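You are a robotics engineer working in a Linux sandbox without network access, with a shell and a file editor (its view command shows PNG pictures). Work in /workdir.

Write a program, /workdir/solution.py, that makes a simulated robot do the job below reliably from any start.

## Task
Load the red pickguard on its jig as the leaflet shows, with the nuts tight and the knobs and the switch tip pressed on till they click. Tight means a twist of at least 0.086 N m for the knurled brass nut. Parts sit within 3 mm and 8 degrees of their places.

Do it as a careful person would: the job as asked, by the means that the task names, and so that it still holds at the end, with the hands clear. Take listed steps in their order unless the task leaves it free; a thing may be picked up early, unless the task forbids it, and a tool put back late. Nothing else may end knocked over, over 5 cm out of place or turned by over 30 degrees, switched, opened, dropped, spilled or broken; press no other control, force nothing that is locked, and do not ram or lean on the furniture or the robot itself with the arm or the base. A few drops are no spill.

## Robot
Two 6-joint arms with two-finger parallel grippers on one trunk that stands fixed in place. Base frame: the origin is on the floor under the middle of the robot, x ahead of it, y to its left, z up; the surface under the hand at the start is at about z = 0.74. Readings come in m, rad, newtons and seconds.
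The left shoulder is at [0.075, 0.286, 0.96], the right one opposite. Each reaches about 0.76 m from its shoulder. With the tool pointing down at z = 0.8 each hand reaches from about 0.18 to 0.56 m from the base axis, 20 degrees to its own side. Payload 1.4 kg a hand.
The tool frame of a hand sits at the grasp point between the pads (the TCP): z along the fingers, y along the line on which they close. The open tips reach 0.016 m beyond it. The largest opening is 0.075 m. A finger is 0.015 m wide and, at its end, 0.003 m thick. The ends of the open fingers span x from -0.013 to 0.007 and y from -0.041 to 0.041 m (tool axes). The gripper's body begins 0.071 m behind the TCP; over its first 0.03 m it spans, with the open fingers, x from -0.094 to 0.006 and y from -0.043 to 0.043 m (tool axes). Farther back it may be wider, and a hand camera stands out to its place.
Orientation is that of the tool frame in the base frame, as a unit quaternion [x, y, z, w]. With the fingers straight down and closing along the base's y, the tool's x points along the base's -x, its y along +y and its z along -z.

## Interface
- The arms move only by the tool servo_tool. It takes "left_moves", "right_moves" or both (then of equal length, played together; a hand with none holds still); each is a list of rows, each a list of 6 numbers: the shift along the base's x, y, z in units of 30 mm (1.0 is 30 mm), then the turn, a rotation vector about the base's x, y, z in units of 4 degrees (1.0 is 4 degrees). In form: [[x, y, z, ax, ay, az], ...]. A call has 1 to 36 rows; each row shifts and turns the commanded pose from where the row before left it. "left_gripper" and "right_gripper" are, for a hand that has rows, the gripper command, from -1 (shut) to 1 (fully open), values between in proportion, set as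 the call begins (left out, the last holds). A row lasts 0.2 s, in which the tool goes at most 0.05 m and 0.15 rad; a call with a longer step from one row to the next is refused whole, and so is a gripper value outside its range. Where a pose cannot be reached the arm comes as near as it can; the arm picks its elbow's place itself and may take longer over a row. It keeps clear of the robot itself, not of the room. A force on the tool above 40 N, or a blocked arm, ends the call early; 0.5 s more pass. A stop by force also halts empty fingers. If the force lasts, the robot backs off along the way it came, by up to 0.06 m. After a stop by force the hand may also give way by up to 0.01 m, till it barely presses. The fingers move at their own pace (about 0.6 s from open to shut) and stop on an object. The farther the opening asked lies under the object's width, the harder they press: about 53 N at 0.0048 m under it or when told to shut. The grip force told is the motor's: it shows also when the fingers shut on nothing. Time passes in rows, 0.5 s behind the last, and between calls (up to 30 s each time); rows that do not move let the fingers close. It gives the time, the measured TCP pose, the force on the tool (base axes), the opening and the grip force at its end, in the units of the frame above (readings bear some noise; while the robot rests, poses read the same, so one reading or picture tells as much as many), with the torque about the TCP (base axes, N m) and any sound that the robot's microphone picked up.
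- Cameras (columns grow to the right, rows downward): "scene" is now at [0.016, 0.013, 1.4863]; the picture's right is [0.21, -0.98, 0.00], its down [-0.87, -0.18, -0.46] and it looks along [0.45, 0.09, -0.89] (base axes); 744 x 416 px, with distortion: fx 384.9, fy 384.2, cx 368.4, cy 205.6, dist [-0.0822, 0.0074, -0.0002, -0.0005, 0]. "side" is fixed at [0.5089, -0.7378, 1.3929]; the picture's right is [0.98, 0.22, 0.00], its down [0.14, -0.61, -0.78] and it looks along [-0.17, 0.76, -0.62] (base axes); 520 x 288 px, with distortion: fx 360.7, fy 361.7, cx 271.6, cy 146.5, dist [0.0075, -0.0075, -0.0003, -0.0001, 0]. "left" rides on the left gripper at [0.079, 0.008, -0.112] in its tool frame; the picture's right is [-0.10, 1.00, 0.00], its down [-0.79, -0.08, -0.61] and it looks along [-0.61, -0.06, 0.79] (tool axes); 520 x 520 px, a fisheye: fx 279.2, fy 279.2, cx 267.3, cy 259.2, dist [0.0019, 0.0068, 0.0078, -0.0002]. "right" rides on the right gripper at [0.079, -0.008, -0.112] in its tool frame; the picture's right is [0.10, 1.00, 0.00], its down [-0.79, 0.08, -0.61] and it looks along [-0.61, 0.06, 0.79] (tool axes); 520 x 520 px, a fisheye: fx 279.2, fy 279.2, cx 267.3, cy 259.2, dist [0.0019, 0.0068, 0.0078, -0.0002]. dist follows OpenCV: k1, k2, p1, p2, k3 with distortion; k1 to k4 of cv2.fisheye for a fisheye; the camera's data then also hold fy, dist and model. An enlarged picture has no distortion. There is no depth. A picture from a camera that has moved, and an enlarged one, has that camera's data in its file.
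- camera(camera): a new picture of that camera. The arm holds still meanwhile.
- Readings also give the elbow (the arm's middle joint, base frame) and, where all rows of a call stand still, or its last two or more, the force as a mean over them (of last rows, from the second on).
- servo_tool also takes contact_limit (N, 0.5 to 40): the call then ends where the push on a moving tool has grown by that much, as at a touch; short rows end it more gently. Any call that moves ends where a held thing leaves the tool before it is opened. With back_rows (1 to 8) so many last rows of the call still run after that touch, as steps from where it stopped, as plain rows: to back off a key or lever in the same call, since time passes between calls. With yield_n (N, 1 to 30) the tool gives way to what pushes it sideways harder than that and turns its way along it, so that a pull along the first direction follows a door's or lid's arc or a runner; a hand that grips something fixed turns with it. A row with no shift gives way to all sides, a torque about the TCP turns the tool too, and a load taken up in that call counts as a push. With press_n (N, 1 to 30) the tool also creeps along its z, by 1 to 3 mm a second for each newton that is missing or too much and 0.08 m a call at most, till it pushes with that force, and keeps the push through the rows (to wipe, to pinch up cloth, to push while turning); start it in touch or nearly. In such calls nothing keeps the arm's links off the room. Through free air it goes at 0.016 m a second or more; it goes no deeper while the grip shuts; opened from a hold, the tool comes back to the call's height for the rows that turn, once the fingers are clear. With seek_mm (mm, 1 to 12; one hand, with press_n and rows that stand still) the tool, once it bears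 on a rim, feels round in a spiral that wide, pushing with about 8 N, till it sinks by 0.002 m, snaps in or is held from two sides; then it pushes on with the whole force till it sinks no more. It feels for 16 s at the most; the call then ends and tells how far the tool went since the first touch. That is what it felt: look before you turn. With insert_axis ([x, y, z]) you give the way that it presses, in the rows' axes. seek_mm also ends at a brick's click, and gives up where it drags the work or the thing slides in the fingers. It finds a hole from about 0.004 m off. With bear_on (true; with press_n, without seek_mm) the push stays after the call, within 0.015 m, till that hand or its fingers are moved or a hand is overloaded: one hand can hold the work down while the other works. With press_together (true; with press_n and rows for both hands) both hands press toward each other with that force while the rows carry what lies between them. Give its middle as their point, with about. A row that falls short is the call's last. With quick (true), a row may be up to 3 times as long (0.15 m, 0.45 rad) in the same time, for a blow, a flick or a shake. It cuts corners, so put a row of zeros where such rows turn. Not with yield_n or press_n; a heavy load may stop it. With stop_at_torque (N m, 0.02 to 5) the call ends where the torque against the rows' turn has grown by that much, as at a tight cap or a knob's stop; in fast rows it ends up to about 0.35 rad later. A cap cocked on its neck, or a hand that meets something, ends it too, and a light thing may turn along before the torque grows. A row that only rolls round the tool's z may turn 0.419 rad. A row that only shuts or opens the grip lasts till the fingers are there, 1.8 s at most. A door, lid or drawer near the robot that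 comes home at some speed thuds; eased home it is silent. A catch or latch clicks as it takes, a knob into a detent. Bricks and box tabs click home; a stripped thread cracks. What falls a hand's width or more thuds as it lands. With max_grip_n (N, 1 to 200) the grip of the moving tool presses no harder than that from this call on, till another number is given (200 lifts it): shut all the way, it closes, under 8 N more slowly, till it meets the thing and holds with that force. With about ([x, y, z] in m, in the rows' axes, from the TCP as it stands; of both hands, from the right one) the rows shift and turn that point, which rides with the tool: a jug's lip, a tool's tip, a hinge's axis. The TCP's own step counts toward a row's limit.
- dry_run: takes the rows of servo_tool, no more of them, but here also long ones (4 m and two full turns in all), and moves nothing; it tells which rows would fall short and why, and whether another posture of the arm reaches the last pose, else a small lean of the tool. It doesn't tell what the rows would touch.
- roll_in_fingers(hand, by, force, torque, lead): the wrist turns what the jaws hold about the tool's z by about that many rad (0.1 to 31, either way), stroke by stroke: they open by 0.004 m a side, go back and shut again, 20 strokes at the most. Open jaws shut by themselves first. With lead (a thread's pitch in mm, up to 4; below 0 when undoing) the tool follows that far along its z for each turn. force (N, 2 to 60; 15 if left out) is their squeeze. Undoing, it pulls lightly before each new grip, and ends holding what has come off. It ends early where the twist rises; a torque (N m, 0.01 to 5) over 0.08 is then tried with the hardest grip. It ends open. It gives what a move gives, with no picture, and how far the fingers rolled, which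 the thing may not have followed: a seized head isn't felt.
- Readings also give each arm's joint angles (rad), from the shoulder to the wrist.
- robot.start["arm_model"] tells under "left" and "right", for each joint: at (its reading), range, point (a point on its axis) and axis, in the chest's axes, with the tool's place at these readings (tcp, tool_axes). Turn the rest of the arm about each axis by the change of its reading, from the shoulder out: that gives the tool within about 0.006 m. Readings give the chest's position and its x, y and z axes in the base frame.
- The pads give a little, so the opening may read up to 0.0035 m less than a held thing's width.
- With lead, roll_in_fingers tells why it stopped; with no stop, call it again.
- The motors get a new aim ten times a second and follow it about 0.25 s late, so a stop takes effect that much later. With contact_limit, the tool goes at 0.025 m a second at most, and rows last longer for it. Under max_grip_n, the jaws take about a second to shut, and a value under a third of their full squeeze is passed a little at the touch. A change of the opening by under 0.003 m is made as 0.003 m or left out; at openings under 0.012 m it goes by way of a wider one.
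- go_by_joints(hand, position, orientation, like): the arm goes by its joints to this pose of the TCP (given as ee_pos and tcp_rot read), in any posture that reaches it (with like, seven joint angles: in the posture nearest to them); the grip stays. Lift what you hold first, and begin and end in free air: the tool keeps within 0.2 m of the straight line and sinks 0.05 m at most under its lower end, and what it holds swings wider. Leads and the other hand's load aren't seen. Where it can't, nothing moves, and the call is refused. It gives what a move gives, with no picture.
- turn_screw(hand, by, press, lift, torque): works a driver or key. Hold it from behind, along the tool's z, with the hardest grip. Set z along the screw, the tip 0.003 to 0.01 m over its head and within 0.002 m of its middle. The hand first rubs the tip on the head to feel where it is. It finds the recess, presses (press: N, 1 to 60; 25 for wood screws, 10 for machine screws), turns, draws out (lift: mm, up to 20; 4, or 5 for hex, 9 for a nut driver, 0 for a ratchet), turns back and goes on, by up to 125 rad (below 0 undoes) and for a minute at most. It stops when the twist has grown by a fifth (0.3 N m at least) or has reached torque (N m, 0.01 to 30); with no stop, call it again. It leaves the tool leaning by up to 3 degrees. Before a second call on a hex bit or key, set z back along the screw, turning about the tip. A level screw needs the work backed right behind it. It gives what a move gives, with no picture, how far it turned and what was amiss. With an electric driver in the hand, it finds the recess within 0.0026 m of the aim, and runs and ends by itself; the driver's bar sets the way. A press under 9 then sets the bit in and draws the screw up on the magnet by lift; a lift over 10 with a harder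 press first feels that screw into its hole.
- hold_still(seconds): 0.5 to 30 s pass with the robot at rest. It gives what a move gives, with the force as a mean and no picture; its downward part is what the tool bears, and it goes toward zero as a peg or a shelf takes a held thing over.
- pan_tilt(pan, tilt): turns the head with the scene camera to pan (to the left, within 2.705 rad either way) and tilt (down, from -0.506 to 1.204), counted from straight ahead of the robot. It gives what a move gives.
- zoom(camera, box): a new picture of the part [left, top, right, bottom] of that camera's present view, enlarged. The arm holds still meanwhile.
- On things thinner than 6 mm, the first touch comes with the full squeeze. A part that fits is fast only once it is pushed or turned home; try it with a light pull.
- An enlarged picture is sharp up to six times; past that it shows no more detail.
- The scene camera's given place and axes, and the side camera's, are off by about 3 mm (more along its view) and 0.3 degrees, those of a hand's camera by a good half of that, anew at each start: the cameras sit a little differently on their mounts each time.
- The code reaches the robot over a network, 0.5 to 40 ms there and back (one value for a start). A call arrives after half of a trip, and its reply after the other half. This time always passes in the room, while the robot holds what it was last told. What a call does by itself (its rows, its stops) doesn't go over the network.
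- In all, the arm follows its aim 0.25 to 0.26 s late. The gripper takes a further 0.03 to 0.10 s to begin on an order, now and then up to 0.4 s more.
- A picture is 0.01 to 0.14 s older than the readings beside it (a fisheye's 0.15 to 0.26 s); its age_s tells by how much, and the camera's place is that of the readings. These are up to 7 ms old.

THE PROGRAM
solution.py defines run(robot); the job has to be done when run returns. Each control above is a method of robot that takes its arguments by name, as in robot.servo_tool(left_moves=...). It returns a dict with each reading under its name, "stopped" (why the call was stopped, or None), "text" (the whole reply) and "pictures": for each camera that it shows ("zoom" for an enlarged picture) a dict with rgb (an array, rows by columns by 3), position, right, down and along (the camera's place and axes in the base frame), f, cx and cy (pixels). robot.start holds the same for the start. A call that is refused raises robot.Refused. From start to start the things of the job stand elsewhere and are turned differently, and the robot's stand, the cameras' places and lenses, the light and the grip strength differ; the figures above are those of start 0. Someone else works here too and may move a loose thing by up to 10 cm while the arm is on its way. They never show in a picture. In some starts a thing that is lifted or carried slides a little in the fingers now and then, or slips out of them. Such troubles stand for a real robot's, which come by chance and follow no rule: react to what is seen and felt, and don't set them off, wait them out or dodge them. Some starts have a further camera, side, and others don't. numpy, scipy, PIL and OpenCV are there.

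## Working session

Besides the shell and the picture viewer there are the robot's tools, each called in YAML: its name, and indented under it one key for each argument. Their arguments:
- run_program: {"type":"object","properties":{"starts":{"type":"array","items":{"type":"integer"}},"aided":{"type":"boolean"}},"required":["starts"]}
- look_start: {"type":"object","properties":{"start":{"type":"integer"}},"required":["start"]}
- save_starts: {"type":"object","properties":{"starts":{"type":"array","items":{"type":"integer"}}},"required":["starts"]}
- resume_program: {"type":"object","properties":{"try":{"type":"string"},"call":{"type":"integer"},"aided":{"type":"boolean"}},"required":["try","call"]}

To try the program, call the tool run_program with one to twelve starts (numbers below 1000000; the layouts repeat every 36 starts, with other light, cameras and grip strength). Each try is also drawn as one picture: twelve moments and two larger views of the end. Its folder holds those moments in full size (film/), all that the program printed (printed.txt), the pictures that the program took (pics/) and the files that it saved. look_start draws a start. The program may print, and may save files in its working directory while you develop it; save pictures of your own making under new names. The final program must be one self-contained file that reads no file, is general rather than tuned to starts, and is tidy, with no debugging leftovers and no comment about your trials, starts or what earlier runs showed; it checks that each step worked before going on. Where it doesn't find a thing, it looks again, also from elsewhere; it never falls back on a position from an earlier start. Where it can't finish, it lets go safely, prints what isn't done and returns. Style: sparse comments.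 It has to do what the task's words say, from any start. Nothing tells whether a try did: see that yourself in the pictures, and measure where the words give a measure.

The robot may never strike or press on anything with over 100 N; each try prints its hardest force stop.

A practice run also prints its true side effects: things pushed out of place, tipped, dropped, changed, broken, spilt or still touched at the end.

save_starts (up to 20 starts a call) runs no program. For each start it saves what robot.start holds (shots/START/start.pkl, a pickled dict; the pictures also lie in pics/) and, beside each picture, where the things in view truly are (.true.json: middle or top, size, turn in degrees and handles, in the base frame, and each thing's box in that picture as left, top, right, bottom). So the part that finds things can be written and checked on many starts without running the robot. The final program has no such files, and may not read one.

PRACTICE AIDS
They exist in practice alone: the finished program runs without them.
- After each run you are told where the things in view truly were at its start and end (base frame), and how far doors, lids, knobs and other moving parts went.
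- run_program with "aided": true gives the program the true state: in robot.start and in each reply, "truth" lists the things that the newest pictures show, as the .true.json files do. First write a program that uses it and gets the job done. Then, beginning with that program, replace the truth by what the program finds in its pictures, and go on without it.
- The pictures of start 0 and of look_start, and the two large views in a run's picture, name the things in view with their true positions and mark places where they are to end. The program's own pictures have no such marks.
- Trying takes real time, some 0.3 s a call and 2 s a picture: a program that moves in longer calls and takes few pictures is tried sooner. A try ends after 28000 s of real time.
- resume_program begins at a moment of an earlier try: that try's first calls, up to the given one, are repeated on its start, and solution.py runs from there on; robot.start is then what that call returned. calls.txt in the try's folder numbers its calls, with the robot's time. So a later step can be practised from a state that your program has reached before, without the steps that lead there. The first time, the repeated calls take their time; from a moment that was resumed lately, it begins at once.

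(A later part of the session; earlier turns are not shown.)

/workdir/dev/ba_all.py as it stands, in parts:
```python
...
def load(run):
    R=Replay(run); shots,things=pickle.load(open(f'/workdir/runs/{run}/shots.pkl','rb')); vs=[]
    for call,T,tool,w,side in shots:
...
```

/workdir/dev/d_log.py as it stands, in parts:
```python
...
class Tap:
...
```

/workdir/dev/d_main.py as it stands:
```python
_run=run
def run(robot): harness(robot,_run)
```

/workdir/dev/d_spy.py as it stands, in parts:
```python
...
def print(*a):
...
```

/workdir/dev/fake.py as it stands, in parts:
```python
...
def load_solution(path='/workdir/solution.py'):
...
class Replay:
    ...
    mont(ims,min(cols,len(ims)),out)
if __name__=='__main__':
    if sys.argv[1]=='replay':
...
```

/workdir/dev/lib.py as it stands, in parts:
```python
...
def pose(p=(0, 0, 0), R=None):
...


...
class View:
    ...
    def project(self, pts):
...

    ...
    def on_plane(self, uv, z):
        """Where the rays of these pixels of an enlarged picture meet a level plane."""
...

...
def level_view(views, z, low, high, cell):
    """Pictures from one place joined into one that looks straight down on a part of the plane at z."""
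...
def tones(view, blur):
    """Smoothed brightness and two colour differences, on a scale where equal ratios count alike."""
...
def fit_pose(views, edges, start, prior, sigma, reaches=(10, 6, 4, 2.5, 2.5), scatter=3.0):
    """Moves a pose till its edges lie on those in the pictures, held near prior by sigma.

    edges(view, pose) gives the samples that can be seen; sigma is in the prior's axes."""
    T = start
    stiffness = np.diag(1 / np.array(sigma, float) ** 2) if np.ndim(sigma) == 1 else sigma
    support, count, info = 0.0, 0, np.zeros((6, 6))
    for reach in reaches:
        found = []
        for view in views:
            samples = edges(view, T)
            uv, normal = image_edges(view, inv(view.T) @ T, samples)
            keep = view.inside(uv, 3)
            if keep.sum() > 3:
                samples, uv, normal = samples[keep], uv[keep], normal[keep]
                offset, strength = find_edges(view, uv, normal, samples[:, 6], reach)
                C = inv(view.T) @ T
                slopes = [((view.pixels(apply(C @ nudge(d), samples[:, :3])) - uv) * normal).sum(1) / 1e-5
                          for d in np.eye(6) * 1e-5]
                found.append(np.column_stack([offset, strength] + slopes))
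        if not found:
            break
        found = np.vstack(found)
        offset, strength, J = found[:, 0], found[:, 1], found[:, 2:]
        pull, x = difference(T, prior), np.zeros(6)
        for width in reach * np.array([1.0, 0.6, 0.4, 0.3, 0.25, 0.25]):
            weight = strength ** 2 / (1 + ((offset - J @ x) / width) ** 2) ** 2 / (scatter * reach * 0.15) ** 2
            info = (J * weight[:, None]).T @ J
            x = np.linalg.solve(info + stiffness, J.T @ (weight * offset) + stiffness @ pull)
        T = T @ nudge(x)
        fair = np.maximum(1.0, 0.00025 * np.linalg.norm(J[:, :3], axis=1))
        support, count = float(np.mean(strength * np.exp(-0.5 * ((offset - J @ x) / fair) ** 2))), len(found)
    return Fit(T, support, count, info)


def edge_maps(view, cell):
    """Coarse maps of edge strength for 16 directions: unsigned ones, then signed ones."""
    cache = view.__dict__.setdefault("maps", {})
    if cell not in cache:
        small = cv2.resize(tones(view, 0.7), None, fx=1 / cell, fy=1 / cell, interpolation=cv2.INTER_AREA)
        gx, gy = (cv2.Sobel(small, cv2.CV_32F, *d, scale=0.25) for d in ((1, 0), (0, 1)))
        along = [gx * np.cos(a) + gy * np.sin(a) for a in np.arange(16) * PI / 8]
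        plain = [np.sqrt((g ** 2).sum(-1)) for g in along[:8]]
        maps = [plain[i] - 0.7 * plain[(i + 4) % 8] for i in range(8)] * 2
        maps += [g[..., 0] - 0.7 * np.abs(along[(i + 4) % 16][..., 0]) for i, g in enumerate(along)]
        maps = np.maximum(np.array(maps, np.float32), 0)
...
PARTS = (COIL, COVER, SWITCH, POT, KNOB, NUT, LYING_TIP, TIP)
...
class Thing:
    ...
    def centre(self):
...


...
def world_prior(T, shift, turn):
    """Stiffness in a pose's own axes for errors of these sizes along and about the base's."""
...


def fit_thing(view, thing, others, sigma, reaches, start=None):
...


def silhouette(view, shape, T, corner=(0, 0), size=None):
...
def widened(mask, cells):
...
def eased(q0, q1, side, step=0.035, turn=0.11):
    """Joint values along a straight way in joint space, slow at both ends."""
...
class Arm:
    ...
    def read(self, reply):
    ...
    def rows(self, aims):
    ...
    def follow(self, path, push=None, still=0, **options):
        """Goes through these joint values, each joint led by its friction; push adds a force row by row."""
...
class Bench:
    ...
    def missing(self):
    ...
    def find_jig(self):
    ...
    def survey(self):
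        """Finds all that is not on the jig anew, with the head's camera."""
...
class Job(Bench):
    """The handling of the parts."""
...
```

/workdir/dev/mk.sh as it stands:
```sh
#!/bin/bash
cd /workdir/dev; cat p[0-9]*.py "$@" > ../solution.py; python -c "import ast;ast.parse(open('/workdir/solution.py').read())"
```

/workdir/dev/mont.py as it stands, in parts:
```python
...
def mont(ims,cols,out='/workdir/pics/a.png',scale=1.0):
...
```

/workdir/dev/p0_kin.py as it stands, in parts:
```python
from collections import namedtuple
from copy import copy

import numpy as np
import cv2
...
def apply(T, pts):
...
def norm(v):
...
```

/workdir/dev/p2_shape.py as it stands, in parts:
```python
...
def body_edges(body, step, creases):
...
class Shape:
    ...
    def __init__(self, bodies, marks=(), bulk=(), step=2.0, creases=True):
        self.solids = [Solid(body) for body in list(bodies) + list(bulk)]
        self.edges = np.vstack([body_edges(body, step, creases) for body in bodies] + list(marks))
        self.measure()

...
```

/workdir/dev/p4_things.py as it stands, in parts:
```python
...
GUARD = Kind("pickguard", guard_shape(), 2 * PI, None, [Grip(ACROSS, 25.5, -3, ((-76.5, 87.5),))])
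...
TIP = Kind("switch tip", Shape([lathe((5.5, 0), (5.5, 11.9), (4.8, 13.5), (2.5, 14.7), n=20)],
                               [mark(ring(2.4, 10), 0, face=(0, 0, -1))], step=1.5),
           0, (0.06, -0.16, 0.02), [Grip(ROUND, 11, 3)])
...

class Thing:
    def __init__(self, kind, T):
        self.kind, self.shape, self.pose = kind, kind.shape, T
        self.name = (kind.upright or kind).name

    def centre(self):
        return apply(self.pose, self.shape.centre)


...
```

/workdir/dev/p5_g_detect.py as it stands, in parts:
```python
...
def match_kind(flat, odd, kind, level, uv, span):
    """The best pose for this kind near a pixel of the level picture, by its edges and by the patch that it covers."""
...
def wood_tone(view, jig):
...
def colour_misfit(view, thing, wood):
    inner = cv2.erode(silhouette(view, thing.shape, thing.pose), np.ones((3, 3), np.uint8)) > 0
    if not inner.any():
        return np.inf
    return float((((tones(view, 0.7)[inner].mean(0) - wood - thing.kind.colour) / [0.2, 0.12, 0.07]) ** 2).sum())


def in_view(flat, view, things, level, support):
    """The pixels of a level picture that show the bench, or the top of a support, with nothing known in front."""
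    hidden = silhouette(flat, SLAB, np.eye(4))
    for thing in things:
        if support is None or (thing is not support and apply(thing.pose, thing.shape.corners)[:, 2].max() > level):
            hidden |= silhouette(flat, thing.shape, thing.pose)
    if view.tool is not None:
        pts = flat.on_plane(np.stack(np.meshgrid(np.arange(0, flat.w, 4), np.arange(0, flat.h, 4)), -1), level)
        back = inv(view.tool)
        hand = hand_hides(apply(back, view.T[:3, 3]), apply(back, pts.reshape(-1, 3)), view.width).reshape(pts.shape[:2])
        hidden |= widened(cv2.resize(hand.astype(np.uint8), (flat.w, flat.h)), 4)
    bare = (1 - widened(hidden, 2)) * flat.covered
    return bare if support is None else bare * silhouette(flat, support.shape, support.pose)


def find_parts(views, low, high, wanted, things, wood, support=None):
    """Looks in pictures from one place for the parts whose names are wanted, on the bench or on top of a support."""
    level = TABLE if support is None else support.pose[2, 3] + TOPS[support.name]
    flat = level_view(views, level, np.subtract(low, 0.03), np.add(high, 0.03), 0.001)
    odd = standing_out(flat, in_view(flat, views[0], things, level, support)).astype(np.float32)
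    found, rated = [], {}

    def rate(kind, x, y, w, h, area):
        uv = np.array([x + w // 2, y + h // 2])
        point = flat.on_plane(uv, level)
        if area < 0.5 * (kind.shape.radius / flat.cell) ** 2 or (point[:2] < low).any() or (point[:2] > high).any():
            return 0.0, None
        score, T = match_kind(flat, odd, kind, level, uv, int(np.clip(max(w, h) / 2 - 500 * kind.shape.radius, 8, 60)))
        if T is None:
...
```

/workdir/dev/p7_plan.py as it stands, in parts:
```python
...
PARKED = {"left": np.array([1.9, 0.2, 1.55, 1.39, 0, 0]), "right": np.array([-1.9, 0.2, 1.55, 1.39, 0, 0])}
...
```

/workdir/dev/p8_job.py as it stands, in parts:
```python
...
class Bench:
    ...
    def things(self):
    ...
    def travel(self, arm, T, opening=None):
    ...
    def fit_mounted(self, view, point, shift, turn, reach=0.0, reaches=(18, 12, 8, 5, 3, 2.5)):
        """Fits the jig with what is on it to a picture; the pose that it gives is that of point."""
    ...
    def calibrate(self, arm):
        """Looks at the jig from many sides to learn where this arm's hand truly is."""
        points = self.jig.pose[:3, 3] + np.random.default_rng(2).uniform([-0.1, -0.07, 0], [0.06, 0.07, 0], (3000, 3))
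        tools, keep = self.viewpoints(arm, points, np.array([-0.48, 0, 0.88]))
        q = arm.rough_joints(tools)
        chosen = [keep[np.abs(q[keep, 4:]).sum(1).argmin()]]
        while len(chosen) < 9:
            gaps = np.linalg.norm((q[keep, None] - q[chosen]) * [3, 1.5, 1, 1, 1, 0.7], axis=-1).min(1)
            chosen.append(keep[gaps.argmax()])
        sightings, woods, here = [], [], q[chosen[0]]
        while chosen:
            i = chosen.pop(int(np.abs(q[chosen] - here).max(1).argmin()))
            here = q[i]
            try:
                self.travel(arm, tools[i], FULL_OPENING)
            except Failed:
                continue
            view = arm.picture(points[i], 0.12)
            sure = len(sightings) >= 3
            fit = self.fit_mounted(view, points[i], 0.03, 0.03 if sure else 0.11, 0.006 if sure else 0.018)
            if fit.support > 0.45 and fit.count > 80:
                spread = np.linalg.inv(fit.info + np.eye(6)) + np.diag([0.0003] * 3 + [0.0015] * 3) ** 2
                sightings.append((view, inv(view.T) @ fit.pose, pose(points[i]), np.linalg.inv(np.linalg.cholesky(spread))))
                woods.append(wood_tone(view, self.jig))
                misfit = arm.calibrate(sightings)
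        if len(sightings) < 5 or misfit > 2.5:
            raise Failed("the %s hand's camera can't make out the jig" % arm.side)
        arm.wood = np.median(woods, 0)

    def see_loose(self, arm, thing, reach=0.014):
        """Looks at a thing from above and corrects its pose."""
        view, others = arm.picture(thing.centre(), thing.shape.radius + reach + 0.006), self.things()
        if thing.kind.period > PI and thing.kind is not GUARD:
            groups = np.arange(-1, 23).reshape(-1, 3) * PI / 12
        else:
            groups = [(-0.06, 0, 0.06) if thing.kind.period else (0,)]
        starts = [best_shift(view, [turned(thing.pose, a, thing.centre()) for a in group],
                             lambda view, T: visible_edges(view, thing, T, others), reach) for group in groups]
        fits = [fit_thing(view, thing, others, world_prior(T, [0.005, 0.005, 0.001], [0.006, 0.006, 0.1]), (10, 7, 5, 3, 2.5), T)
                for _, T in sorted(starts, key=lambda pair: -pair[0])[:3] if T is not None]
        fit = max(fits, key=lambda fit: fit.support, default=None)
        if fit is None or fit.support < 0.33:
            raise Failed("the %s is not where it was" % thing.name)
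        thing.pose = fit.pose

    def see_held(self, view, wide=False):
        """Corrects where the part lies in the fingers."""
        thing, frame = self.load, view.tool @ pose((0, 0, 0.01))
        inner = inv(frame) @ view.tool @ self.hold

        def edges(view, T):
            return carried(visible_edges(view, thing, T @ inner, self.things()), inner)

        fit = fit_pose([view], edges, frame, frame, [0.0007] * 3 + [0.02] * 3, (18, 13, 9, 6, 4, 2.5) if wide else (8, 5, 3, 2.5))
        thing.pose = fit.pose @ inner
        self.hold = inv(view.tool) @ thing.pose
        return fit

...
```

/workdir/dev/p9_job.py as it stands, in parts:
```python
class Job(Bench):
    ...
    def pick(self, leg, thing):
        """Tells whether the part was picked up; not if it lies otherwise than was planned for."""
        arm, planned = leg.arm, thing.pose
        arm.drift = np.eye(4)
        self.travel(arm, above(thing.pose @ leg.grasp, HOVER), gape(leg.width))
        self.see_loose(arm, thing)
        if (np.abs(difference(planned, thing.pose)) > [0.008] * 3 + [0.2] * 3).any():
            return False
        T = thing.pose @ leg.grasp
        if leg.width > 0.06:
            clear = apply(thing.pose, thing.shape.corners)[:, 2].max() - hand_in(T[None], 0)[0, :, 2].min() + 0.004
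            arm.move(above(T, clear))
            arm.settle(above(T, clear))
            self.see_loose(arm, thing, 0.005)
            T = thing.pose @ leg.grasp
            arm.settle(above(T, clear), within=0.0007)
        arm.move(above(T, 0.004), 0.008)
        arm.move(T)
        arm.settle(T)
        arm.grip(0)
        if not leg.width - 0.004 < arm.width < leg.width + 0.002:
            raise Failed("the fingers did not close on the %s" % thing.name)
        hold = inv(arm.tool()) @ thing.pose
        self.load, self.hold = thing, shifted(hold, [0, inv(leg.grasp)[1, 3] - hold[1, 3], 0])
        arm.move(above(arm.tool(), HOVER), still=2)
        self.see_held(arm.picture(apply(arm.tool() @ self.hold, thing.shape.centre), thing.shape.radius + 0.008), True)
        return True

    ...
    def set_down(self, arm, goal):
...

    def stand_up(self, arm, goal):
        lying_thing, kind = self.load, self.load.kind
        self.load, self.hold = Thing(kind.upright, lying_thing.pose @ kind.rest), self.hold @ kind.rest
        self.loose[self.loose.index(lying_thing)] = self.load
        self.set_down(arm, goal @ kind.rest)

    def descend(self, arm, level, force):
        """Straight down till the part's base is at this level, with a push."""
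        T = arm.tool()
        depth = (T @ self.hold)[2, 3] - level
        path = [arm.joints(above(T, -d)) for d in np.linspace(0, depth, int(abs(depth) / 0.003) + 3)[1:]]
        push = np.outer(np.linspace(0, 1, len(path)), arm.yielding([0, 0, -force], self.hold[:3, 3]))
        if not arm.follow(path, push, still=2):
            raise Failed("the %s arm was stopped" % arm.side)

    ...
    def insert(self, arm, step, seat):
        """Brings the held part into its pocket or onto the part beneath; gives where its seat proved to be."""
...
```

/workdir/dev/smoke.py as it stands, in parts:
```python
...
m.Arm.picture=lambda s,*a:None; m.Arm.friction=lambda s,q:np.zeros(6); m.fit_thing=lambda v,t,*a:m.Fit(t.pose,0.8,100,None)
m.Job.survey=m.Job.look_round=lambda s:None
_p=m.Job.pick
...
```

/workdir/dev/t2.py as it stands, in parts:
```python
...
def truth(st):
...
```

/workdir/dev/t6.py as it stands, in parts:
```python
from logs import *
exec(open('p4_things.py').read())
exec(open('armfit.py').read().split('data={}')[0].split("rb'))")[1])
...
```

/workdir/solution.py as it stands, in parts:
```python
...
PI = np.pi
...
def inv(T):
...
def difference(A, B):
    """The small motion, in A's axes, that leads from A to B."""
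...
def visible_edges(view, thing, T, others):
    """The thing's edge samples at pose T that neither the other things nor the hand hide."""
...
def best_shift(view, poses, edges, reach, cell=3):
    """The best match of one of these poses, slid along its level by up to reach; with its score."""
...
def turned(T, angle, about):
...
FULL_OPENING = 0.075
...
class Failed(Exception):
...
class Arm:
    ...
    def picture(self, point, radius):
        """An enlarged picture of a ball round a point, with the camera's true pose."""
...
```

```bash
cd /workdir/dev && grep -h "look_round" ../runs/029_start13/trace.txt; grep -h "fit_mounted\|calibrate" ../runs/029_start10/trace.txt | head -18 | cut -c1-220; cat > t22.py <<'EOF'
# offline survey on logged runs: python t22.py 029 0 5 13
from fake import *
from mont import mont
from t2 import truth
m=load_solution(); ims=[]
def surveyed(run):
    R=Replay(run); m.TAP=m.Tap(R); m.LINES.append(''); job=m.Job(m.TAP)
    for arm in job.arms: arm.follow(m.eased(arm.q,m.PARKED[arm.side],arm.side))
    job.find_jig(); keep=[]; bv=job.bench_views; job.bench_views=lambda:(keep.append(bv()),keep[0])[1]; job.survey(); del job.bench_views
    return job,keep[0]
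if __name__=='__main__':
  for st in sys.argv[2:]:
    job,views=surveyed(f'{sys.argv[1]}_start{st}'); f=m.level_view(views,m.TABLE,job.low-0.03,job.high+[0,0.02],0.001); im=f.rgb[:,:,::-1].copy()
    for t in job.loose:
        if t.kind is m.GUARD: continue
        cs,_=cv2.findContours(m.widened(m.silhouette(f,t.shape,t.pose),3),cv2.RETR_EXTERNAL,cv2.CHAIN_APPROX_NONE); cv2.drawContours(im,cs,-1,(0,255,0),1)
        cv2.putText(im,t.name[-4:],tuple(int(x) for x in cs[0][0,0]-[0,3]),0,0.45,(0,255,255),1)
    TR=truth(st); d=np.median([x['centre'][:2]-t.pose[:2,3] for t in job.loose for x in TR if np.hypot(*(x['centre'][:2]-t.pose[:2,3]))<0.015],0)
    bad=[(t.name,x['name']) for t in job.loose for x in TR if np.hypot(*(x['centre'][:2]-t.pose[:2,3]-d))<0.012 and x['name'].split()[-1][:3]!=t.name[:3]]
    print(st,' '.join('%s%.1f'%(t.name[-3:],t.merit) for t in job.loose[1:]),job.missing(),bad or ''); ims.append(im)
  mont(ims[:4],2)
EOF
python t22.py 029 0 5 13 16
```

```text
56 137    look_round (0) pickgua(476,282,761|1) coil(511,-234,740|5) coil(633,-342,740|159) coil(282,-49,740|38) cover(365,-159,740|104) cover(653,-265,740|75) cover(530,-333,740|71) switch(288,139,740|9) pot(479,-132,740|-86) pot(588,-184,740|132) pot(278,-334,740|23) knob(402,-273,740|-0) knob(376,-225,740|-0) knob(278,334,740|0) nut(540,-171,740|0) nut(443,-253,740|-0) nut(405,-157,740|-0) lying s(341,-344,740|-153) stand(476,282,761|1) leaflet(645,39,740|-0) bar(301,-198,740|91) MISSING []
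20 33    fit fit_mounted sup 0.77 n 338 [-11.5, 1.2, -3.5] [-0.3, 1.8, -1.9]
20 33    calibrate (0) 0.53 
22 37    fit fit_mounted sup 0.56 n 424 [-1.3, 9.8, 1.9] [0.3, 1.0, -0.3]
22 37    calibrate (0) 0.86 
24 41    fit fit_mounted sup 0.78 n 378 [2.1, -8.8, 0.9] [0.6, -0.1, 0.5]
24 41    calibrate (0) 1.43 
26 45    fit fit_mounted sup 0.79 n 374 [0.2, 1.9, -1.4] [0.7, 1.9, 0.8]
26 45    calibrate (0) 1.78 
28 50    fit fit_mounted sup 0.78 n 394 [0.8, -4.8, 2.5] [0.2, -0.6, 0.3]
28 50    calibrate (0) 2.30 
31 60    fit fit_mounted sup 0.77 n 370 [-0.7, -0.6, -0.8] [-0.4, 0.3, 0.1]
31 60    calibrate (0) 2.24 
33 66    fit fit_mounted sup 0.73 n 473 [1.2, -1.0, 0.2] [-0.0, 0.2, 0.1]
33 66    calibrate (0) 2.32 
35 70    fit fit_mounted sup 0.73 n 383 [0.2, 0.0, 0.3] [-0.0, 0.0, 0.0]
35 70    calibrate (0) 2.22 [-3, 7, 5, -20, 10, 35, 3, 0, -1, 1, -34, 0, -1, -1, 1, 0, 2, 0, 0, 2, 1, 9, 20, 0]
37 75    fit fit_mounted sup 0.79 n 411 [1.4, 0.9, 0.4] [0.4, -0.1, 0.1]
37 75    calibrate (0) 2.13 [-1, 15, 8, -23, 10, 33, 3, -1, 0, -2, -36, 0, -1, -1, 1, -1, 2, 0, 0, 1, 1, 8, 22, 0]
0 oil4.2 oil4.1 oil3.9 ver3.9 ver3.8 ver3.7 tch2.4 pot3.2 pot2.9 nob3.0 nob2.9 nob2.9 nut3.7 nut3.0 tip3.3 pot2.5 ['nut'] 
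5 oil4.0 oil4.0 oil3.7 ver4.0 ver3.9 ver3.8 tch2.8 pot3.1 pot3.1 nob3.1 nob3.0 nob2.5 nut3.9 nut3.9 nut3.8 tip3.2 pot2.6 [] 
13 oil4.1 oil3.9 oil3.7 ver4.1 ver3.9 ver3.5 tch2.9 pot3.2 pot2.9 pot2.8 nob2.9 nob2.9 nob2.6 nut3.9 nut3.8 nut3.8 tip2.4 [] 
16 oil4.2 oil4.0 oil3.9 ver4.0 ver3.9 ver3.5 tch3.5 pot3.3 pot3.0 pot3.0 nob2.9 nob2.9 nob2.9 nut3.9 nut3.9 nut3.9 tip3.2 [] 
```

View /workdir/pics/a.png

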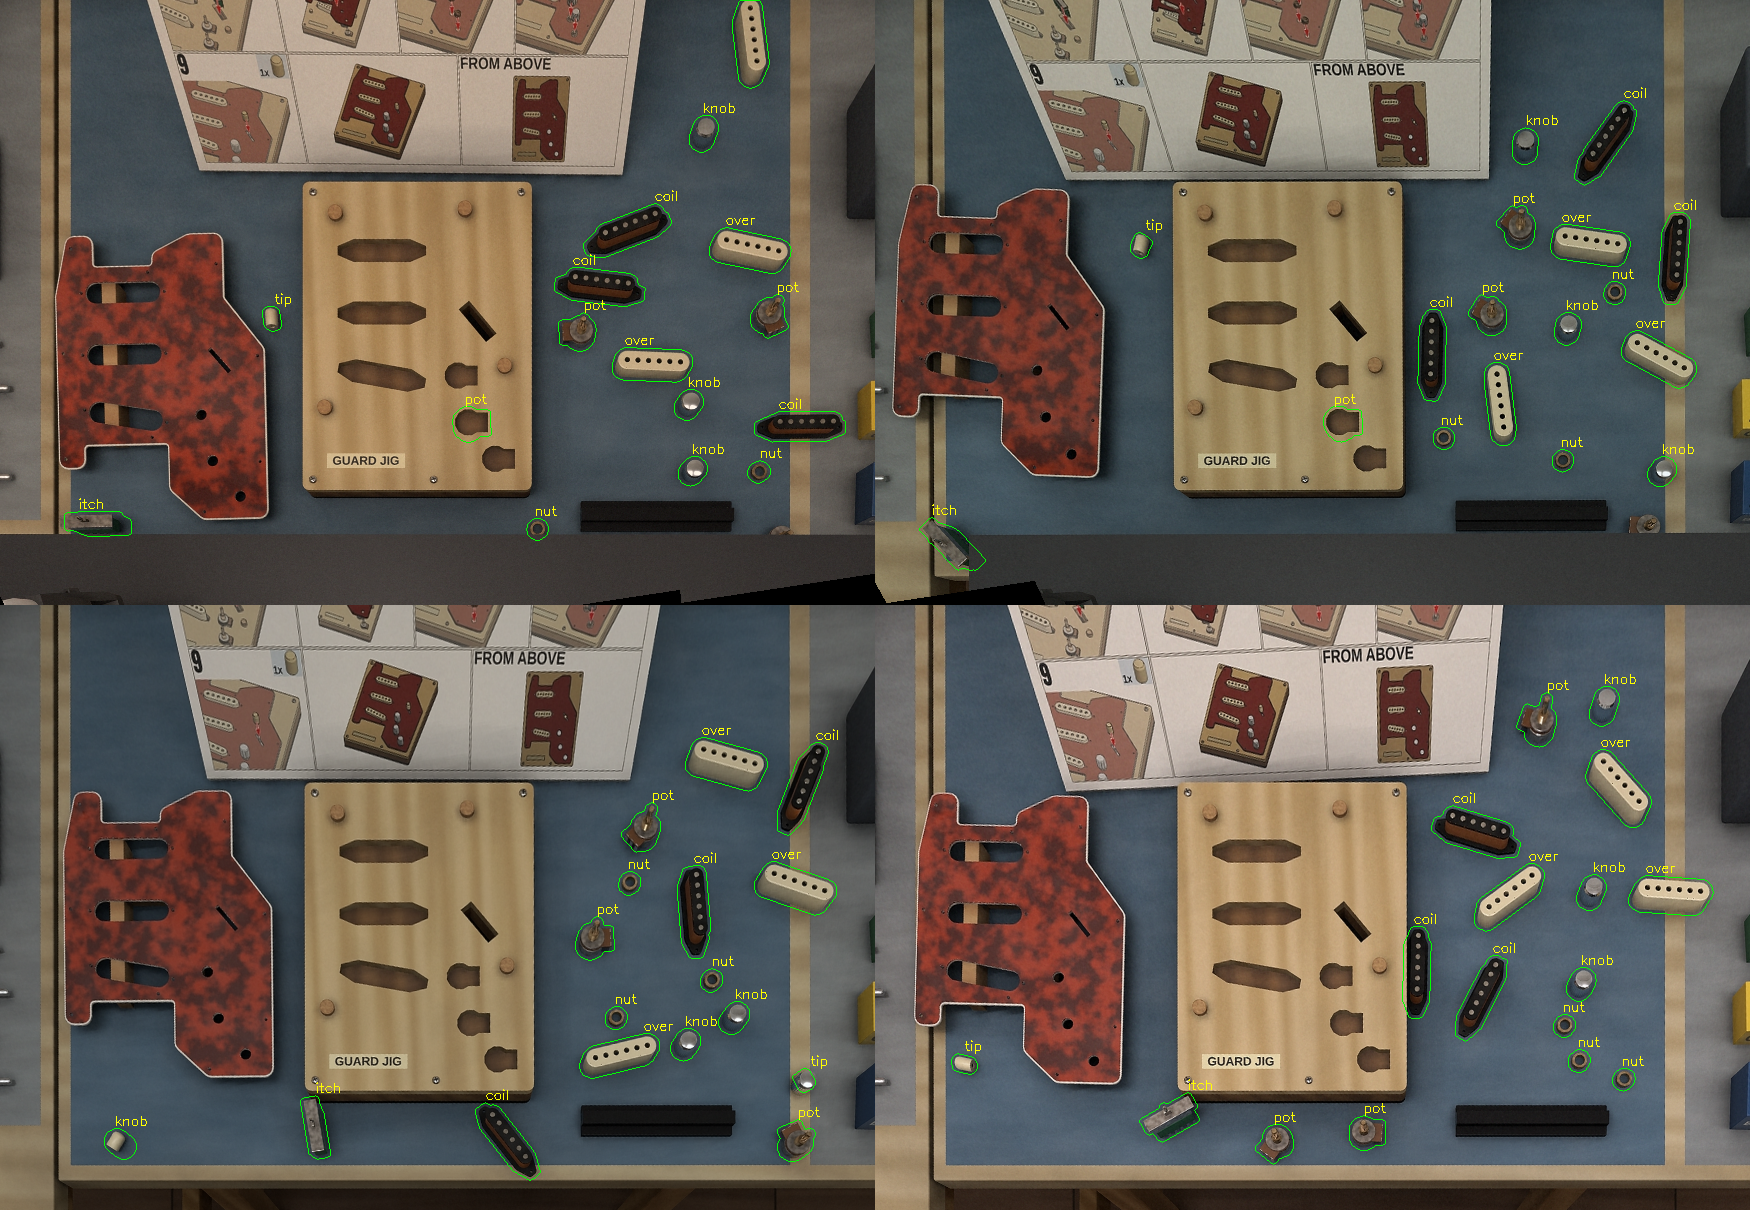

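```bash
cd /workdir/dev && for s in 0 1 3 4 5 6 7 8 10 12 13 16; do grep -h "fit_mounted" ../runs/029_start$s/trace.txt | awk '{printf "%s ",substr($6,3)}'; echo; done
python - <<'EOF'
s=open('p5_g_detect.py').read()
old=s[s.index("    found, rated = [], {}"):]
new='''    found = []

    @cache
    def rate(name, x, y, w, h, area):
        kind, uv = next(kind for kind in PARTS if kind.name == name), np.array([x + w // 2, y + h // 2])
        point = flat.on_plane(uv, level)
        if area < 0.5 * (kind.shape.radius / flat.cell) ** 2 or (point[:2] < low).any() or (point[:2] > high).any():
            return 0.0, None
        score, T = match_kind(flat, odd, kind, level, uv, int(np.clip(max(w, h) / 2 - 500 * kind.shape.radius, 8, 60)))
        if T is None:
            return 0.0, None
        thing = Thing(kind, T)
        view = max(views, key=lambda view: np.minimum(view.project(point), [view.w, view.h] - view.project(point)).min())
        fit = fit_thing(view, thing, things, world_prior(T, [0.002, 0.002, 0.0001], [0.001, 0.001, 0.08]), (4, 3, 2.5))
        thing.pose = fit.pose
        return score + 2 * fit.support - 0.25 * max(0.0, colour_misfit(flat, thing, wood) - 2), thing

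    def lacking(kind):
        name = (kind.upright or kind).name
        return wanted.count(name) > sum(thing.name == name for thing in found)

    def best_match(kind):
        solid = cv2.morphologyEx((odd > 0.5).astype(np.uint8), cv2.MORPH_OPEN, np.ones((3, 3), np.uint8))
        patches = [tuple(patch) for patch in cv2.connectedComponentsWithStats(widened(solid, 2))[2][1:]]
        for patch in sorted(patches, key=lambda patch: -rate(kind.name, *patch)[0]):
            merit, thing = rate(kind.name, *patch)
            rivals = (rate(rival.name, *patch) for rival in PARTS if lacking(rival) and merit < 3.5)
            if merit > 2.3 and not any(other > merit and norm(rival.centre() - thing.centre()) < 0.012 for other, rival in rivals):
                thing.merit = merit
                return thing

    for kind in PARTS * 2:
        while lacking(kind) and (thing := best_match(kind)):
            found.append(thing)
            odd *= 1 - widened(silhouette(flat, thing.shape, thing.pose), 3)
    return found
'''
s=s.replace(old,new)
s=s.replace('''    bare = (1 - widened(hidden, 2)) * flat.covered
''','''    for outline in support.shape.marks[1:] if support else ():
        cv2.fillConvexPoly(hidden, cv2.convexHull(flat.project(apply(support.pose, outline[:, :3])).round().astype(np.int32)), 1)
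    bare = (1 - widened(hidden, 2)) * flat.covered
''')
open('p5_g_detect.py','w').write(s)
s=open('p2_shape.py').read()
s=s.replace("        self.edges = np.vstack([body_edges(body, step, creases) for body in bodies] + list(marks))\n","        self.marks = list(marks)\n        self.edges = np.vstack([body_edges(body, step, creases) for body in bodies] + self.marks)\n")
open('p2_shape.py','w').write(s)
s=open('p0_kin.py').read()
s=s.replace("from copy import copy\n","from copy import copy\nfrom functools import cache\n")
open('p0_kin.py','w').write(s)
EOF
python --version; ./mk.sh d_log.py d_spy.py d_main.py; (python t22.py 029 0 5 13 16 1 3 > /tmp/s1.txt & python t22.py 029 4 6 7 8 10 12; wait; cat /tmp/s1.txt)
```

```text
80 77 80 69 82 78 82 79 82 75 74 75 73 76 73 74 74 73 
79 79 76 81 80 79 75 74 81 80 82 78 79 79 81 81 80 78 
73 74 76 76 74 71 71 76 70 80 76 81 79 79 80 81 78 78 
68 70 70 72 72 69 68 72 69 79 75 80 79 80 80 80 78 76 
79 61 80 85 81 85 85 83 83 70 71 70 69 71 71 69 70 70 
69 69 69 68 71 72 73 74 72 81 78 78 82 79 78 80 76 77 
75 72 75 77 77 74 71 75 71 81 75 79 78 79 75 79 77 83 
76 77 81 83 81 78 80 82 83 78 73 72 77 74 78 76 75 80 
77 56 78 79 78 77 73 73 79 81 80 77 81 80 78 82 80 74 
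78 78 81 76 79 79 75 76 82 83 77 81 83 83 82 80 83 76 
80 79 78 81 82 81 77 82 79 86 86 85 85 83 79 85 78 85 
35 79 80 79 77 81 79 79 79 80 79 76 82 79 82 80 82 84 
Python 3.13.15
4 oil4.2 oil4.0 oil3.8 ver4.0 ver3.9 ver3.8 tch3.1 pot3.0 pot2.9 pot2.8 nob2.9 nob2.8 nut3.8 nut3.7 nut3.6 tip3.0 nob2.5 [] [('switch tip', 'chrome dome knob')]
6 oil4.2 oil4.2 oil4.2 ver4.0 ver3.9 ver3.7 tch3.4 pot3.1 pot3.1 pot2.6 nob3.1 nob2.9 nob2.9 nut3.9 nut3.9 nut3.7 tip3.3 [] 
7 oil4.2 oil4.0 oil4.0 ver3.8 ver3.7 ver3.4 tch3.3 pot3.0 pot3.0 pot2.9 nob3.0 nob2.9 nob2.5 nut3.8 nut3.7 nut3.7 tip3.4 [] 
8 oil4.2 oil4.2 oil4.0 ver4.1 ver3.8 ver3.6 tch3.4 pot3.0 pot2.9 pot2.8 nob3.0 nob2.9 nob2.6 nut3.8 nut3.8 nut3.8 tip3.4 [] 
10 oil4.2 oil4.1 oil4.1 ver3.9 ver3.9 ver3.8 tch3.4 pot3.0 pot2.9 pot2.7 nob2.9 nob2.9 nob2.6 nut3.8 nut3.8 nut3.8 tip3.3 [] 
12 oil4.1 oil4.1 oil4.0 ver3.6 ver3.4 ver3.4 tch3.2 pot2.9 pot2.9 pot2.7 nob3.0 nob2.9 nob2.8 nut3.8 nut3.7 nut3.7 tip3.2 [] 
0 oil4.2 oil4.1 oil3.9 ver3.9 ver3.8 ver3.7 tch2.4 pot3.2 pot2.9 nob3.0 nob2.9 nob2.9 nut3.7 nut3.0 tip3.3 ['pot', 'nut'] 
5 oil4.0 oil4.0 oil3.7 ver4.0 ver3.9 ver3.8 tch2.8 pot3.1 pot3.1 nob3.1 nob3.0 nut3.9 nut3.9 nut3.8 tip3.2 nob2.5 ['pot'] 
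13 oil4.1 oil3.9 oil3.7 ver4.1 ver3.9 ver3.5 tch2.9 pot3.2 pot2.9 pot2.8 nob2.9 nob2.5 nut3.9 nut3.8 nut3.8 tip3.2 nob2.9 [] 
16 oil4.2 oil4.0 oil3.9 ver4.0 ver3.9 ver3.5 tch3.5 pot3.3 pot3.0 pot3.0 nob2.9 nob2.9 nob2.9 nut3.9 nut3.9 nut3.9 tip3.2 [] 
1 oil4.1 oil4.1 oil4.0 ver3.8 ver3.8 ver3.7 tch2.9 pot3.1 pot2.9 pot2.8 nob3.0 nob2.6 nob2.5 nut3.7 nut3.6 tip3.2 nut2.8 [] 
3 oil4.2 oil4.1 oil4.1 ver3.7 ver3.7 ver3.4 tch2.9 pot2.9 pot2.9 pot2.7 nob3.0 nob2.9 nob2.5 nut3.8 nut3.7 nut3.7 tip3.5 [] 
```

```bash
cd /workdir/dev && cat > t23.py <<'EOF'
from t22 import *
np.set_printoptions(precision=2,suppress=True,linewidth=200)
cm=m.colour_misfit; rows=[]
import sys as S
def c(view,thing,wood):
    r=cm(view,thing,wood); f=S._getframe(1).f_locals
    if thing.name in('knob','switch tip'):
        inner=cv2.erode(m.silhouette(view,thing.shape,thing.pose),np.ones((3,3),np.uint8))>0; v=m.tones(view,0.7)[inner]-wood
        rows.append((thing.kind.name[:4],thing.centre()[:2],f['score'],f['fit'].support,r,v.mean(0),v[:,0].std(),np.percentile(v[:,1],80)))
    return r
m.colour_misfit=c
for st in sys.argv[1:]:
    rows.clear(); job,views=surveyed(f'029_start{st}'); TR=truth(st)
    for k,p,sc,su,r,mean,sd,p80 in rows:
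        x=[x['name'].split()[-1] for x in TR if np.hypot(*(x['centre'][:2]-p))<0.018] or ['?']
        me=sc+2*su-0.25*max(0,r-2)
        if me>2.3 and x[0] in('knob','?'): print(st,x[0],'as',k,(p*1000).astype(int),'m %.1f sc %.2f sup %.2f cm %.1f'%(me,sc,su,r),mean,'sd %.2f %.2f'%(sd,p80))
EOF
(python t23.py 4 13 5 > /tmp/s1.txt & python t23.py 1 3 7; wait; cat /tmp/s1.txt) | sort -k1,1n -k5,5 -s
```

```text
1 ? as knob [ 423 -188] m 3.0 sc 1.85 sup 0.57 cm 0.8 [-0.41 -0.39  0.05] sd 0.28 -0.28
1 knob as knob [ 275 -224] m 2.6 sc 1.70 sup 0.44 cm 0.2 [-0.31 -0.38  0.05] sd 0.36 -0.28
1 knob as knob [ 231 -220] m 2.5 sc 1.59 sup 0.47 cm 0.3 [-0.32 -0.38  0.05] sd 0.39 -0.29
1 ? as lyin [ 430 -191] m 2.6 sc 1.73 sup 0.53 cm 3.0 [-0.19 -0.29  0.05] sd 0.07 -0.28
1 knob as lyin [ 278 -227] m 2.4 sc 1.66 sup 0.38 cm 2.2 [-0.03 -0.31  0.06] sd 0.27 -0.28
1 knob as lyin [ 235 -224] m 2.4 sc 1.69 sup 0.41 cm 2.3 [-0.1  -0.3   0.06] sd 0.25 -0.28
1 ? as lyin [277 279] m 3.2 sc 2.21 sup 0.50 cm 0.4 [-0.06 -0.15  0.01] sd 0.14 -0.13
1 ? as swit [279 279] m 3.1 sc 2.09 sup 0.49 cm 0.4 [-0.06 -0.15  0.01] sd 0.15 -0.13
3 ? as lyin [ 638 -376] m 2.4 sc 1.44 sup 0.50 cm 1.0 [-0.13 -0.14  0.01] sd 0.21 -0.13
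3 knob as knob [ 418 -260] m 2.9 sc 1.87 sup 0.53 cm 0.9 [-0.41 -0.39  0.04] sd 0.31 -0.28
3 knob as knob [ 343 -313] m 3.0 sc 1.88 sup 0.54 cm 0.5 [-0.37 -0.39  0.05] sd 0.32 -0.28
3 knob as knob [ 285 -328] m 2.5 sc 1.51 sup 0.50 cm 0.5 [-0.36 -0.39  0.05] sd 0.34 -0.28
3 knob as lyin [ 348 -318] m 2.7 sc 1.83 sup 0.46 cm 2.2 [-0.13 -0.29  0.05] sd 0.22 -0.27
3 knob as lyin [ 425 -264] m 2.7 sc 1.80 sup 0.54 cm 2.8 [-0.18 -0.28  0.05] sd 0.11 -0.28
3 knob as lyin [ 289 -332] m 2.4 sc 1.43 sup 0.49 cm 1.9 [-0.06 -0.3   0.05] sd 0.24 -0.28
3 ? as lyin [337 173] m 3.5 sc 2.26 sup 0.60 cm 0.1 [ 0.02 -0.15  0.01] sd 0.12 -0.14
4 knob as knob [ 555 -203] m 3.0 sc 1.88 sup 0.58 cm 1.3 [-0.45 -0.4   0.05] sd 0.27 -0.28
4 knob as knob [ 262 -171] m 2.8 sc 1.68 sup 0.55 cm 0.7 [-0.16 -0.27  0.05] sd 0.28 -0.18
4 knob as knob [ 259 -298] m 2.9 sc 1.81 sup 0.56 cm 0.8 [-0.26 -0.25  0.05] sd 0.29 -0.13
4 knob as lyin [ 563 -206] m 3.0 sc 2.06 sup 0.58 cm 2.7 [-0.18 -0.29  0.05] sd 0.06 -0.28
4 knob as lyin [ 262 -301] m 2.6 sc 1.69 sup 0.49 cm 2.1 [-0.04 -0.3   0.06] sd 0.26 -0.28
4 knob as lyin [ 266 -173] m 2.7 sc 1.72 sup 0.51 cm 2.1 [-0.06 -0.3   0.06] sd 0.25 -0.28
4 knob as swit [ 267 -171] m 2.6 sc 1.60 sup 0.50 cm 1.9 [-0.05 -0.3   0.06] sd 0.21 -0.28
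4 knob as knob [ 555 -203] m 2.5 sc 1.27 sup 0.59 cm 1.3 [-0.45 -0.4   0.05] sd 0.27 -0.28
4 ? as lyin [278 244] m 3.2 sc 2.17 sup 0.51 cm 0.0 [ 0.04 -0.16  0.02] sd 0.21 -0.14
4 ? as swit [280 246] m 3.4 sc 2.20 sup 0.59 cm 0.1 [ 0.13 -0.15  0.02] sd 0.08 -0.14
4 ? as lyin [298 135] m 2.4 sc 1.63 sup 0.39 cm 2.2 [-0.18 -0.23  0.06] sd 0.05 -0.22
4 ? as swit [300 136] m 2.5 sc 1.71 sup 0.41 cm 2.1 [-0.18 -0.23  0.06] sd 0.06 -0.22
5 knob as knob [ 246 -173] m 2.5 sc 1.56 sup 0.47 cm 0.0 [-0.24 -0.37  0.06] sd 0.37 -0.28
5 knob as lyin [ 250 -175] m 2.6 sc 1.60 sup 0.49 cm 2.0 [-0.04 -0.3   0.06] sd 0.24 -0.28
5 ? as knob [388 -79] m 3.1 sc 1.91 sup 0.58 cm 0.3 [-0.33 -0.38  0.05] sd 0.31 -0.28
5 ? as lyin [394 -80] m 2.7 sc 1.74 sup 0.50 cm 2.4 [-0.12 -0.29  0.06] sd 0.11 -0.28
5 ? as knob [466 338] m 2.4 sc 1.69 sup 0.37 cm 1.1 [-0.42 -0.31  0.03] sd 0.39 -0.14
5 ? as lyin [471 343] m 3.2 sc 2.08 sup 0.54 cm 0.3 [-0.05 -0.15  0.02] sd 0.22 -0.13
5 ? as swit [473 340] m 2.5 sc 1.55 sup 0.52 cm 2.2 [-0.23 -0.18  0.02] sd 0.40 -0.13
5 knob as knob [568 -37] m 3.0 sc 1.73 sup 0.63 cm 1.6 [-0.48 -0.4   0.05] sd 0.29 -0.28
5 knob as lyin [575 -37] m 2.9 sc 2.06 sup 0.56 cm 3.0 [-0.19 -0.29  0.06] sd 0.14 -0.28
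7 ? as knob [ 615 -308] m 2.9 sc 1.77 sup 0.58 cm 1.3 [-0.45 -0.41  0.05] sd 0.28 -0.28
7 knob as knob [ 369 -379] m 2.5 sc 1.46 sup 0.54 cm 0.7 [-0.39 -0.37  0.05] sd 0.30 -0.27
7 knob as knob [ 276 -351] m 3.0 sc 1.84 sup 0.59 cm 0.6 [-0.37 -0.39  0.05] sd 0.34 -0.28
7 knob as lyin [ 279 -355] m 2.7 sc 1.77 sup 0.47 cm 2.0 [-0.07 -0.3   0.06] sd 0.20 -0.27
7 ? as lyin [ 625 -312] m 2.9 sc 2.00 sup 0.55 cm 2.7 [-0.16 -0.29  0.05] sd 0.06 -0.28
7 knob as lyin [ 374 -384] m 2.4 sc 1.57 sup 0.48 cm 2.5 [-0.14 -0.29  0.06] sd 0.18 -0.27
7 ? as lyin [239 238] m 2.6 sc 1.66 sup 0.57 cm 3.0 [-0.24 -0.23  0.06] sd 0.05 -0.22
7 ? as knob [296 235] m 2.3 sc 1.68 sup 0.31 cm 0.5 [-0.3  -0.3   0.03] sd 0.36 -0.15
7 ? as lyin [299 238] m 3.4 sc 2.31 sup 0.53 cm 0.0 [ 0.07 -0.16  0.01] sd 0.13 -0.15
7 ? as swit [299 240] m 2.7 sc 1.97 sup 0.37 cm 0.0 [ 0.07 -0.17  0.01] sd 0.15 -0.15
13 knob as knob [ 402 -272] m 2.9 sc 1.82 sup 0.56 cm 0.4 [-0.36 -0.39  0.05] sd 0.33 -0.28
13 knob as knob [ 375 -224] m 2.9 sc 1.83 sup 0.55 cm 0.2 [-0.31 -0.38  0.06] sd 0.32 -0.29
13 ? as knob [ 337 -341] m 2.5 sc 1.44 sup 0.54 cm 0.3 [-0.23 -0.3   0.05] sd 0.29 -0.24
13 knob as lyin [ 407 -276] m 2.9 sc 1.79 sup 0.57 cm 2.0 [-0.08 -0.29  0.06] sd 0.21 -0.28
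13 knob as lyin [ 381 -229] m 3.0 sc 1.82 sup 0.58 cm 2.0 [-0.06 -0.3   0.06] sd 0.22 -0.28
13 ? as lyin [ 341 -343] m 2.4 sc 1.46 sup 0.49 cm 2.1 [-0.05 -0.3   0.06] sd 0.30 -0.28
13 ? as knob [277 334] m 2.6 sc 1.87 sup 0.38 cm 0.4 [-0.31 -0.32  0.03] sd 0.38 -0.16
13 ? as lyin [280 339] m 3.2 sc 2.06 sup 0.59 cm 0.0 [ 0.06 -0.16  0.02] sd 0.16 -0.15
13 ? as swit [282 336] m 2.5 sc 1.52 sup 0.49 cm 1.0 [-0.13 -0.2   0.02] sd 0.38 -0.15
```

```bash
cd /workdir/dev && python - <<'EOF'
def sub(f,a,b,n=1):
    s=open(f).read(); assert s.count(a)>=1,(f,a); open(f,'w').write(s.replace(a,b))
open('ed.py','w').write('''def sub(f,a,b):
    s=open(f).read(); assert s.count(a)==1,(f,a,s.count(a)); open(f,'w').write(s.replace(a,b))
def between(f,a,b,new):
    s=open(f).read(); i=s.index(a); j=s.index(b,i) if b else len(s); open(f,'w').write(s[:i]+new+s[j:])
''')
from ed import *
sub('p5_g_detect.py',"    return float((((tones(view, 0.7)[inner].mean(0) - wood - thing.kind.colour) / [0.2, 0.12, 0.07]) ** 2).sum())",
"    spread = [0.2, 0.045 if thing.name == TIP.name else 0.12, 0.07]\n    return float((((tones(view, 0.7)[inner].mean(0) - wood - thing.kind.colour) / spread) ** 2).sum())")
sub('p5_g_detect.py',"            rivals = (rate(rival.name, *patch) for rival in PARTS if lacking(rival) and merit < 3.5)","            rivals = (rate(rival.name, *patch) for rival in PARTS if lacking(rival) and part_name(rival) != part_name(kind) and merit < 3.5)")
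sub('p5_g_detect.py',"""        name = (kind.upright or kind).name
        return wanted.count(name) > sum(thing.name == name for thing in found)""","""        return wanted.count(part_name(kind)) > sum(thing.name == part_name(kind) for thing in found)""")
between('p4_things.py',"class Thing:","    def centre",'''def part_name(kind):
    return (kind.upright or kind).name


class Thing:
    def __init__(self, kind, T):
        self.name = part_name(kind)
        self.become(kind, T)

    def become(self, kind, T):
        self.kind, self.shape, self.pose = kind, kind.shape, T

''')
between('p8_job.py',"    def see_loose(","    def see_held",'''    def see_loose(self, arm, thing, reach=0.014):
        """Looks at a thing from above and corrects its pose, and whether it stands or lies."""
        view = arm.picture(thing.centre(), thing.shape.radius + reach + 0.006)
        others, fits = [other for other in self.things() if other is not thing], []
        for kind in [kind for kind in PARTS + (GUARD,) if part_name(kind) == thing.name]:
            trial = Thing(kind, thing.pose)
            if kind.period > PI and kind is not GUARD:
                groups = np.arange(-1, 23).reshape(-1, 3) * PI / 12
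            else:
                groups = [(-0.06, 0, 0.06) if kind.period else (0,)]
            starts = [best_shift(view, [turned(trial.pose, a, trial.centre()) for a in group],
                                 lambda view, T: visible_edges(view, trial, T, others), reach) for group in groups]
            for _, T in sorted(starts, key=lambda pair: -pair[0])[:3]:
                if T is not None:
                    sigma = world_prior(T, [0.005, 0.005, 0.001], [0.006, 0.006, 0.1])
                    fit = fit_thing(view, trial, others, sigma, (10, 7, 5, 3, 2.5), T)
                    fits.append((fit.support + 0.04 * (kind is thing.kind), kind, fit.pose))
        support, kind, T = max(fits, key=lambda fit: fit[0], default=(0, None, None))
        if support < 0.37:
            raise Failed("the %s is not where it was" % thing.name)
        thing.become(kind, T)

''')
sub('p9_job.py',"        arm, planned = leg.arm, thing.pose\n","        arm, planned, kind = leg.arm, thing.pose, thing.kind\n")
sub('p9_job.py',"        if (np.abs(difference(planned","        if thing.kind is not kind or (np.abs(difference(planned")
between('p9_job.py',"    def stand_up(","    def descend",'''    def stand_up(self, arm, goal):
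        kind, self.hold = self.load.kind, self.hold @ self.load.kind.rest
        self.load.become(kind.upright, self.load.pose @ kind.rest)
        self.set_down(arm, goal @ kind.rest)

''')
between('p8_job.py',"        sightings, woods, here =","    def see_loose",'''        sightings, good, woods, here = [], [], [], q[chosen[0]]
        while chosen:
            i = chosen.pop(int(np.abs(q[chosen] - here).max(1).argmin()))
            here = q[i]
            try:
                self.travel(arm, tools[i], FULL_OPENING)
            except Failed:
                continue
            view, sure = arm.picture(points[i], 0.12), len(good) >= 4
            fit = self.fit_mounted(view, points[i], 0.03, 0.03 if sure else 0.11, 0.006 if sure else 0.018)
            if fit.support > 0.45 and fit.count > 80:
                spread = np.linalg.inv(fit.info + np.eye(6)) + np.diag([0.0003] * 3 + [0.0015] * 3) ** 2
                sightings.append((fit.support, view, inv(view.T) @ fit.pose, pose(points[i]), np.linalg.inv(np.linalg.cholesky(spread))))
                good = [seen[1:] for seen in sightings if seen[0] > 0.8 * max(seen[0] for seen in sightings)]
                woods.append(wood_tone(view, self.jig))
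                misfit = arm.calibrate(good)
        if len(good) < 5 or misfit > 2.5:
            raise Failed("the %s hand's camera can't make out the jig" % arm.side)
        arm.wood = np.median(woods, 0)

''')
s=open('smoke.py').read().replace("m.Job.survey=m.Job.look_round","m.TAPQ=1; m.Job.survey=m.Job.look_round"); open('smoke.py','w').write(s)
EOF
./mk.sh d_log.py d_spy.py d_main.py; (python t22.py 029 0 5 13 16 1 3 > /tmp/s1.txt & python t22.py 029 4 6 7 8 10 12; wait; cat /tmp/s1.txt) | sed -E 's/(oil|ver)[0-9.]+ //g'
python - <<'EOF'
import runpy,sys,pickle
sys.path.insert(0,'.')
from fake import Replay
g=runpy.run_path('/workdir/solution.py'); G=g['harness'].__globals__
R=Replay('029_start6'); T=G['TAP']=g['Tap'](R); G['LINES'].append('')
job=g['Job'](T)
for arm in job.arms: arm.follow(g['eased'](arm.q,g['PARKED'][arm.side],arm.side))
job.find_jig(); job.survey(); g['snapshot'](job); b=list(G['SAVED'].values())[0]; print(len(b)); j2=g['Job'](T); g['restore'](j2,b); print(len(j2.loose),j2.wide.w)
EOF
```

```text
4 tch3.1 pot3.0 pot2.9 pot2.8 nob3.0 nob2.9 nob2.8 nut3.8 nut3.7 nut3.6 tip3.2 [] 
6 tch3.4 pot3.1 pot3.1 pot2.6 nob3.1 nob2.9 nob2.9 nut3.9 nut3.9 nut3.7 tip3.3 [] 
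7 tch3.3 pot3.0 pot3.0 pot2.9 nob3.0 nob2.9 nob2.5 nut3.8 nut3.7 nut3.7 tip3.4 [] 
8 tch3.4 pot3.0 pot2.9 pot2.8 nob3.0 nob2.9 nob2.6 nut3.8 nut3.8 nut3.8 tip3.4 [] 
10 tch3.4 pot3.0 pot2.9 pot2.7 nob2.9 nob2.9 nob2.6 nut3.8 nut3.8 nut3.8 tip3.3 [] 
12 tch3.2 pot2.9 pot2.9 pot2.7 nob3.0 nob2.9 nob2.8 nut3.8 nut3.7 nut3.7 tip3.2 [] 
0 tch2.4 pot3.2 pot2.9 nob3.0 nob2.9 nob2.9 nut3.7 nut3.0 tip3.3 ['pot', 'nut'] 
5 tch2.8 pot3.1 pot3.1 nob3.1 nob3.0 nob2.5 nut3.9 nut3.9 nut3.8 tip3.2 ['pot'] 
13 tch2.9 pot3.2 pot2.9 pot2.8 nob2.9 nob2.9 nob2.5 nut3.9 nut3.8 nut3.8 tip3.2 [] 
16 tch3.5 pot3.3 pot3.0 pot3.0 nob2.9 nob2.9 nob2.9 nut3.9 nut3.9 nut3.9 tip3.2 [] 
1 tch2.9 pot3.1 pot2.9 pot2.8 nob3.0 nob2.6 nob2.5 nut3.7 nut3.6 tip3.2 nut2.8 [] 
3 tch2.9 pot2.9 pot2.9 pot2.7 nob3.0 nob2.9 nob2.5 nut3.8 nut3.7 nut3.7 tip3.5 [] 
18393
18 744
```

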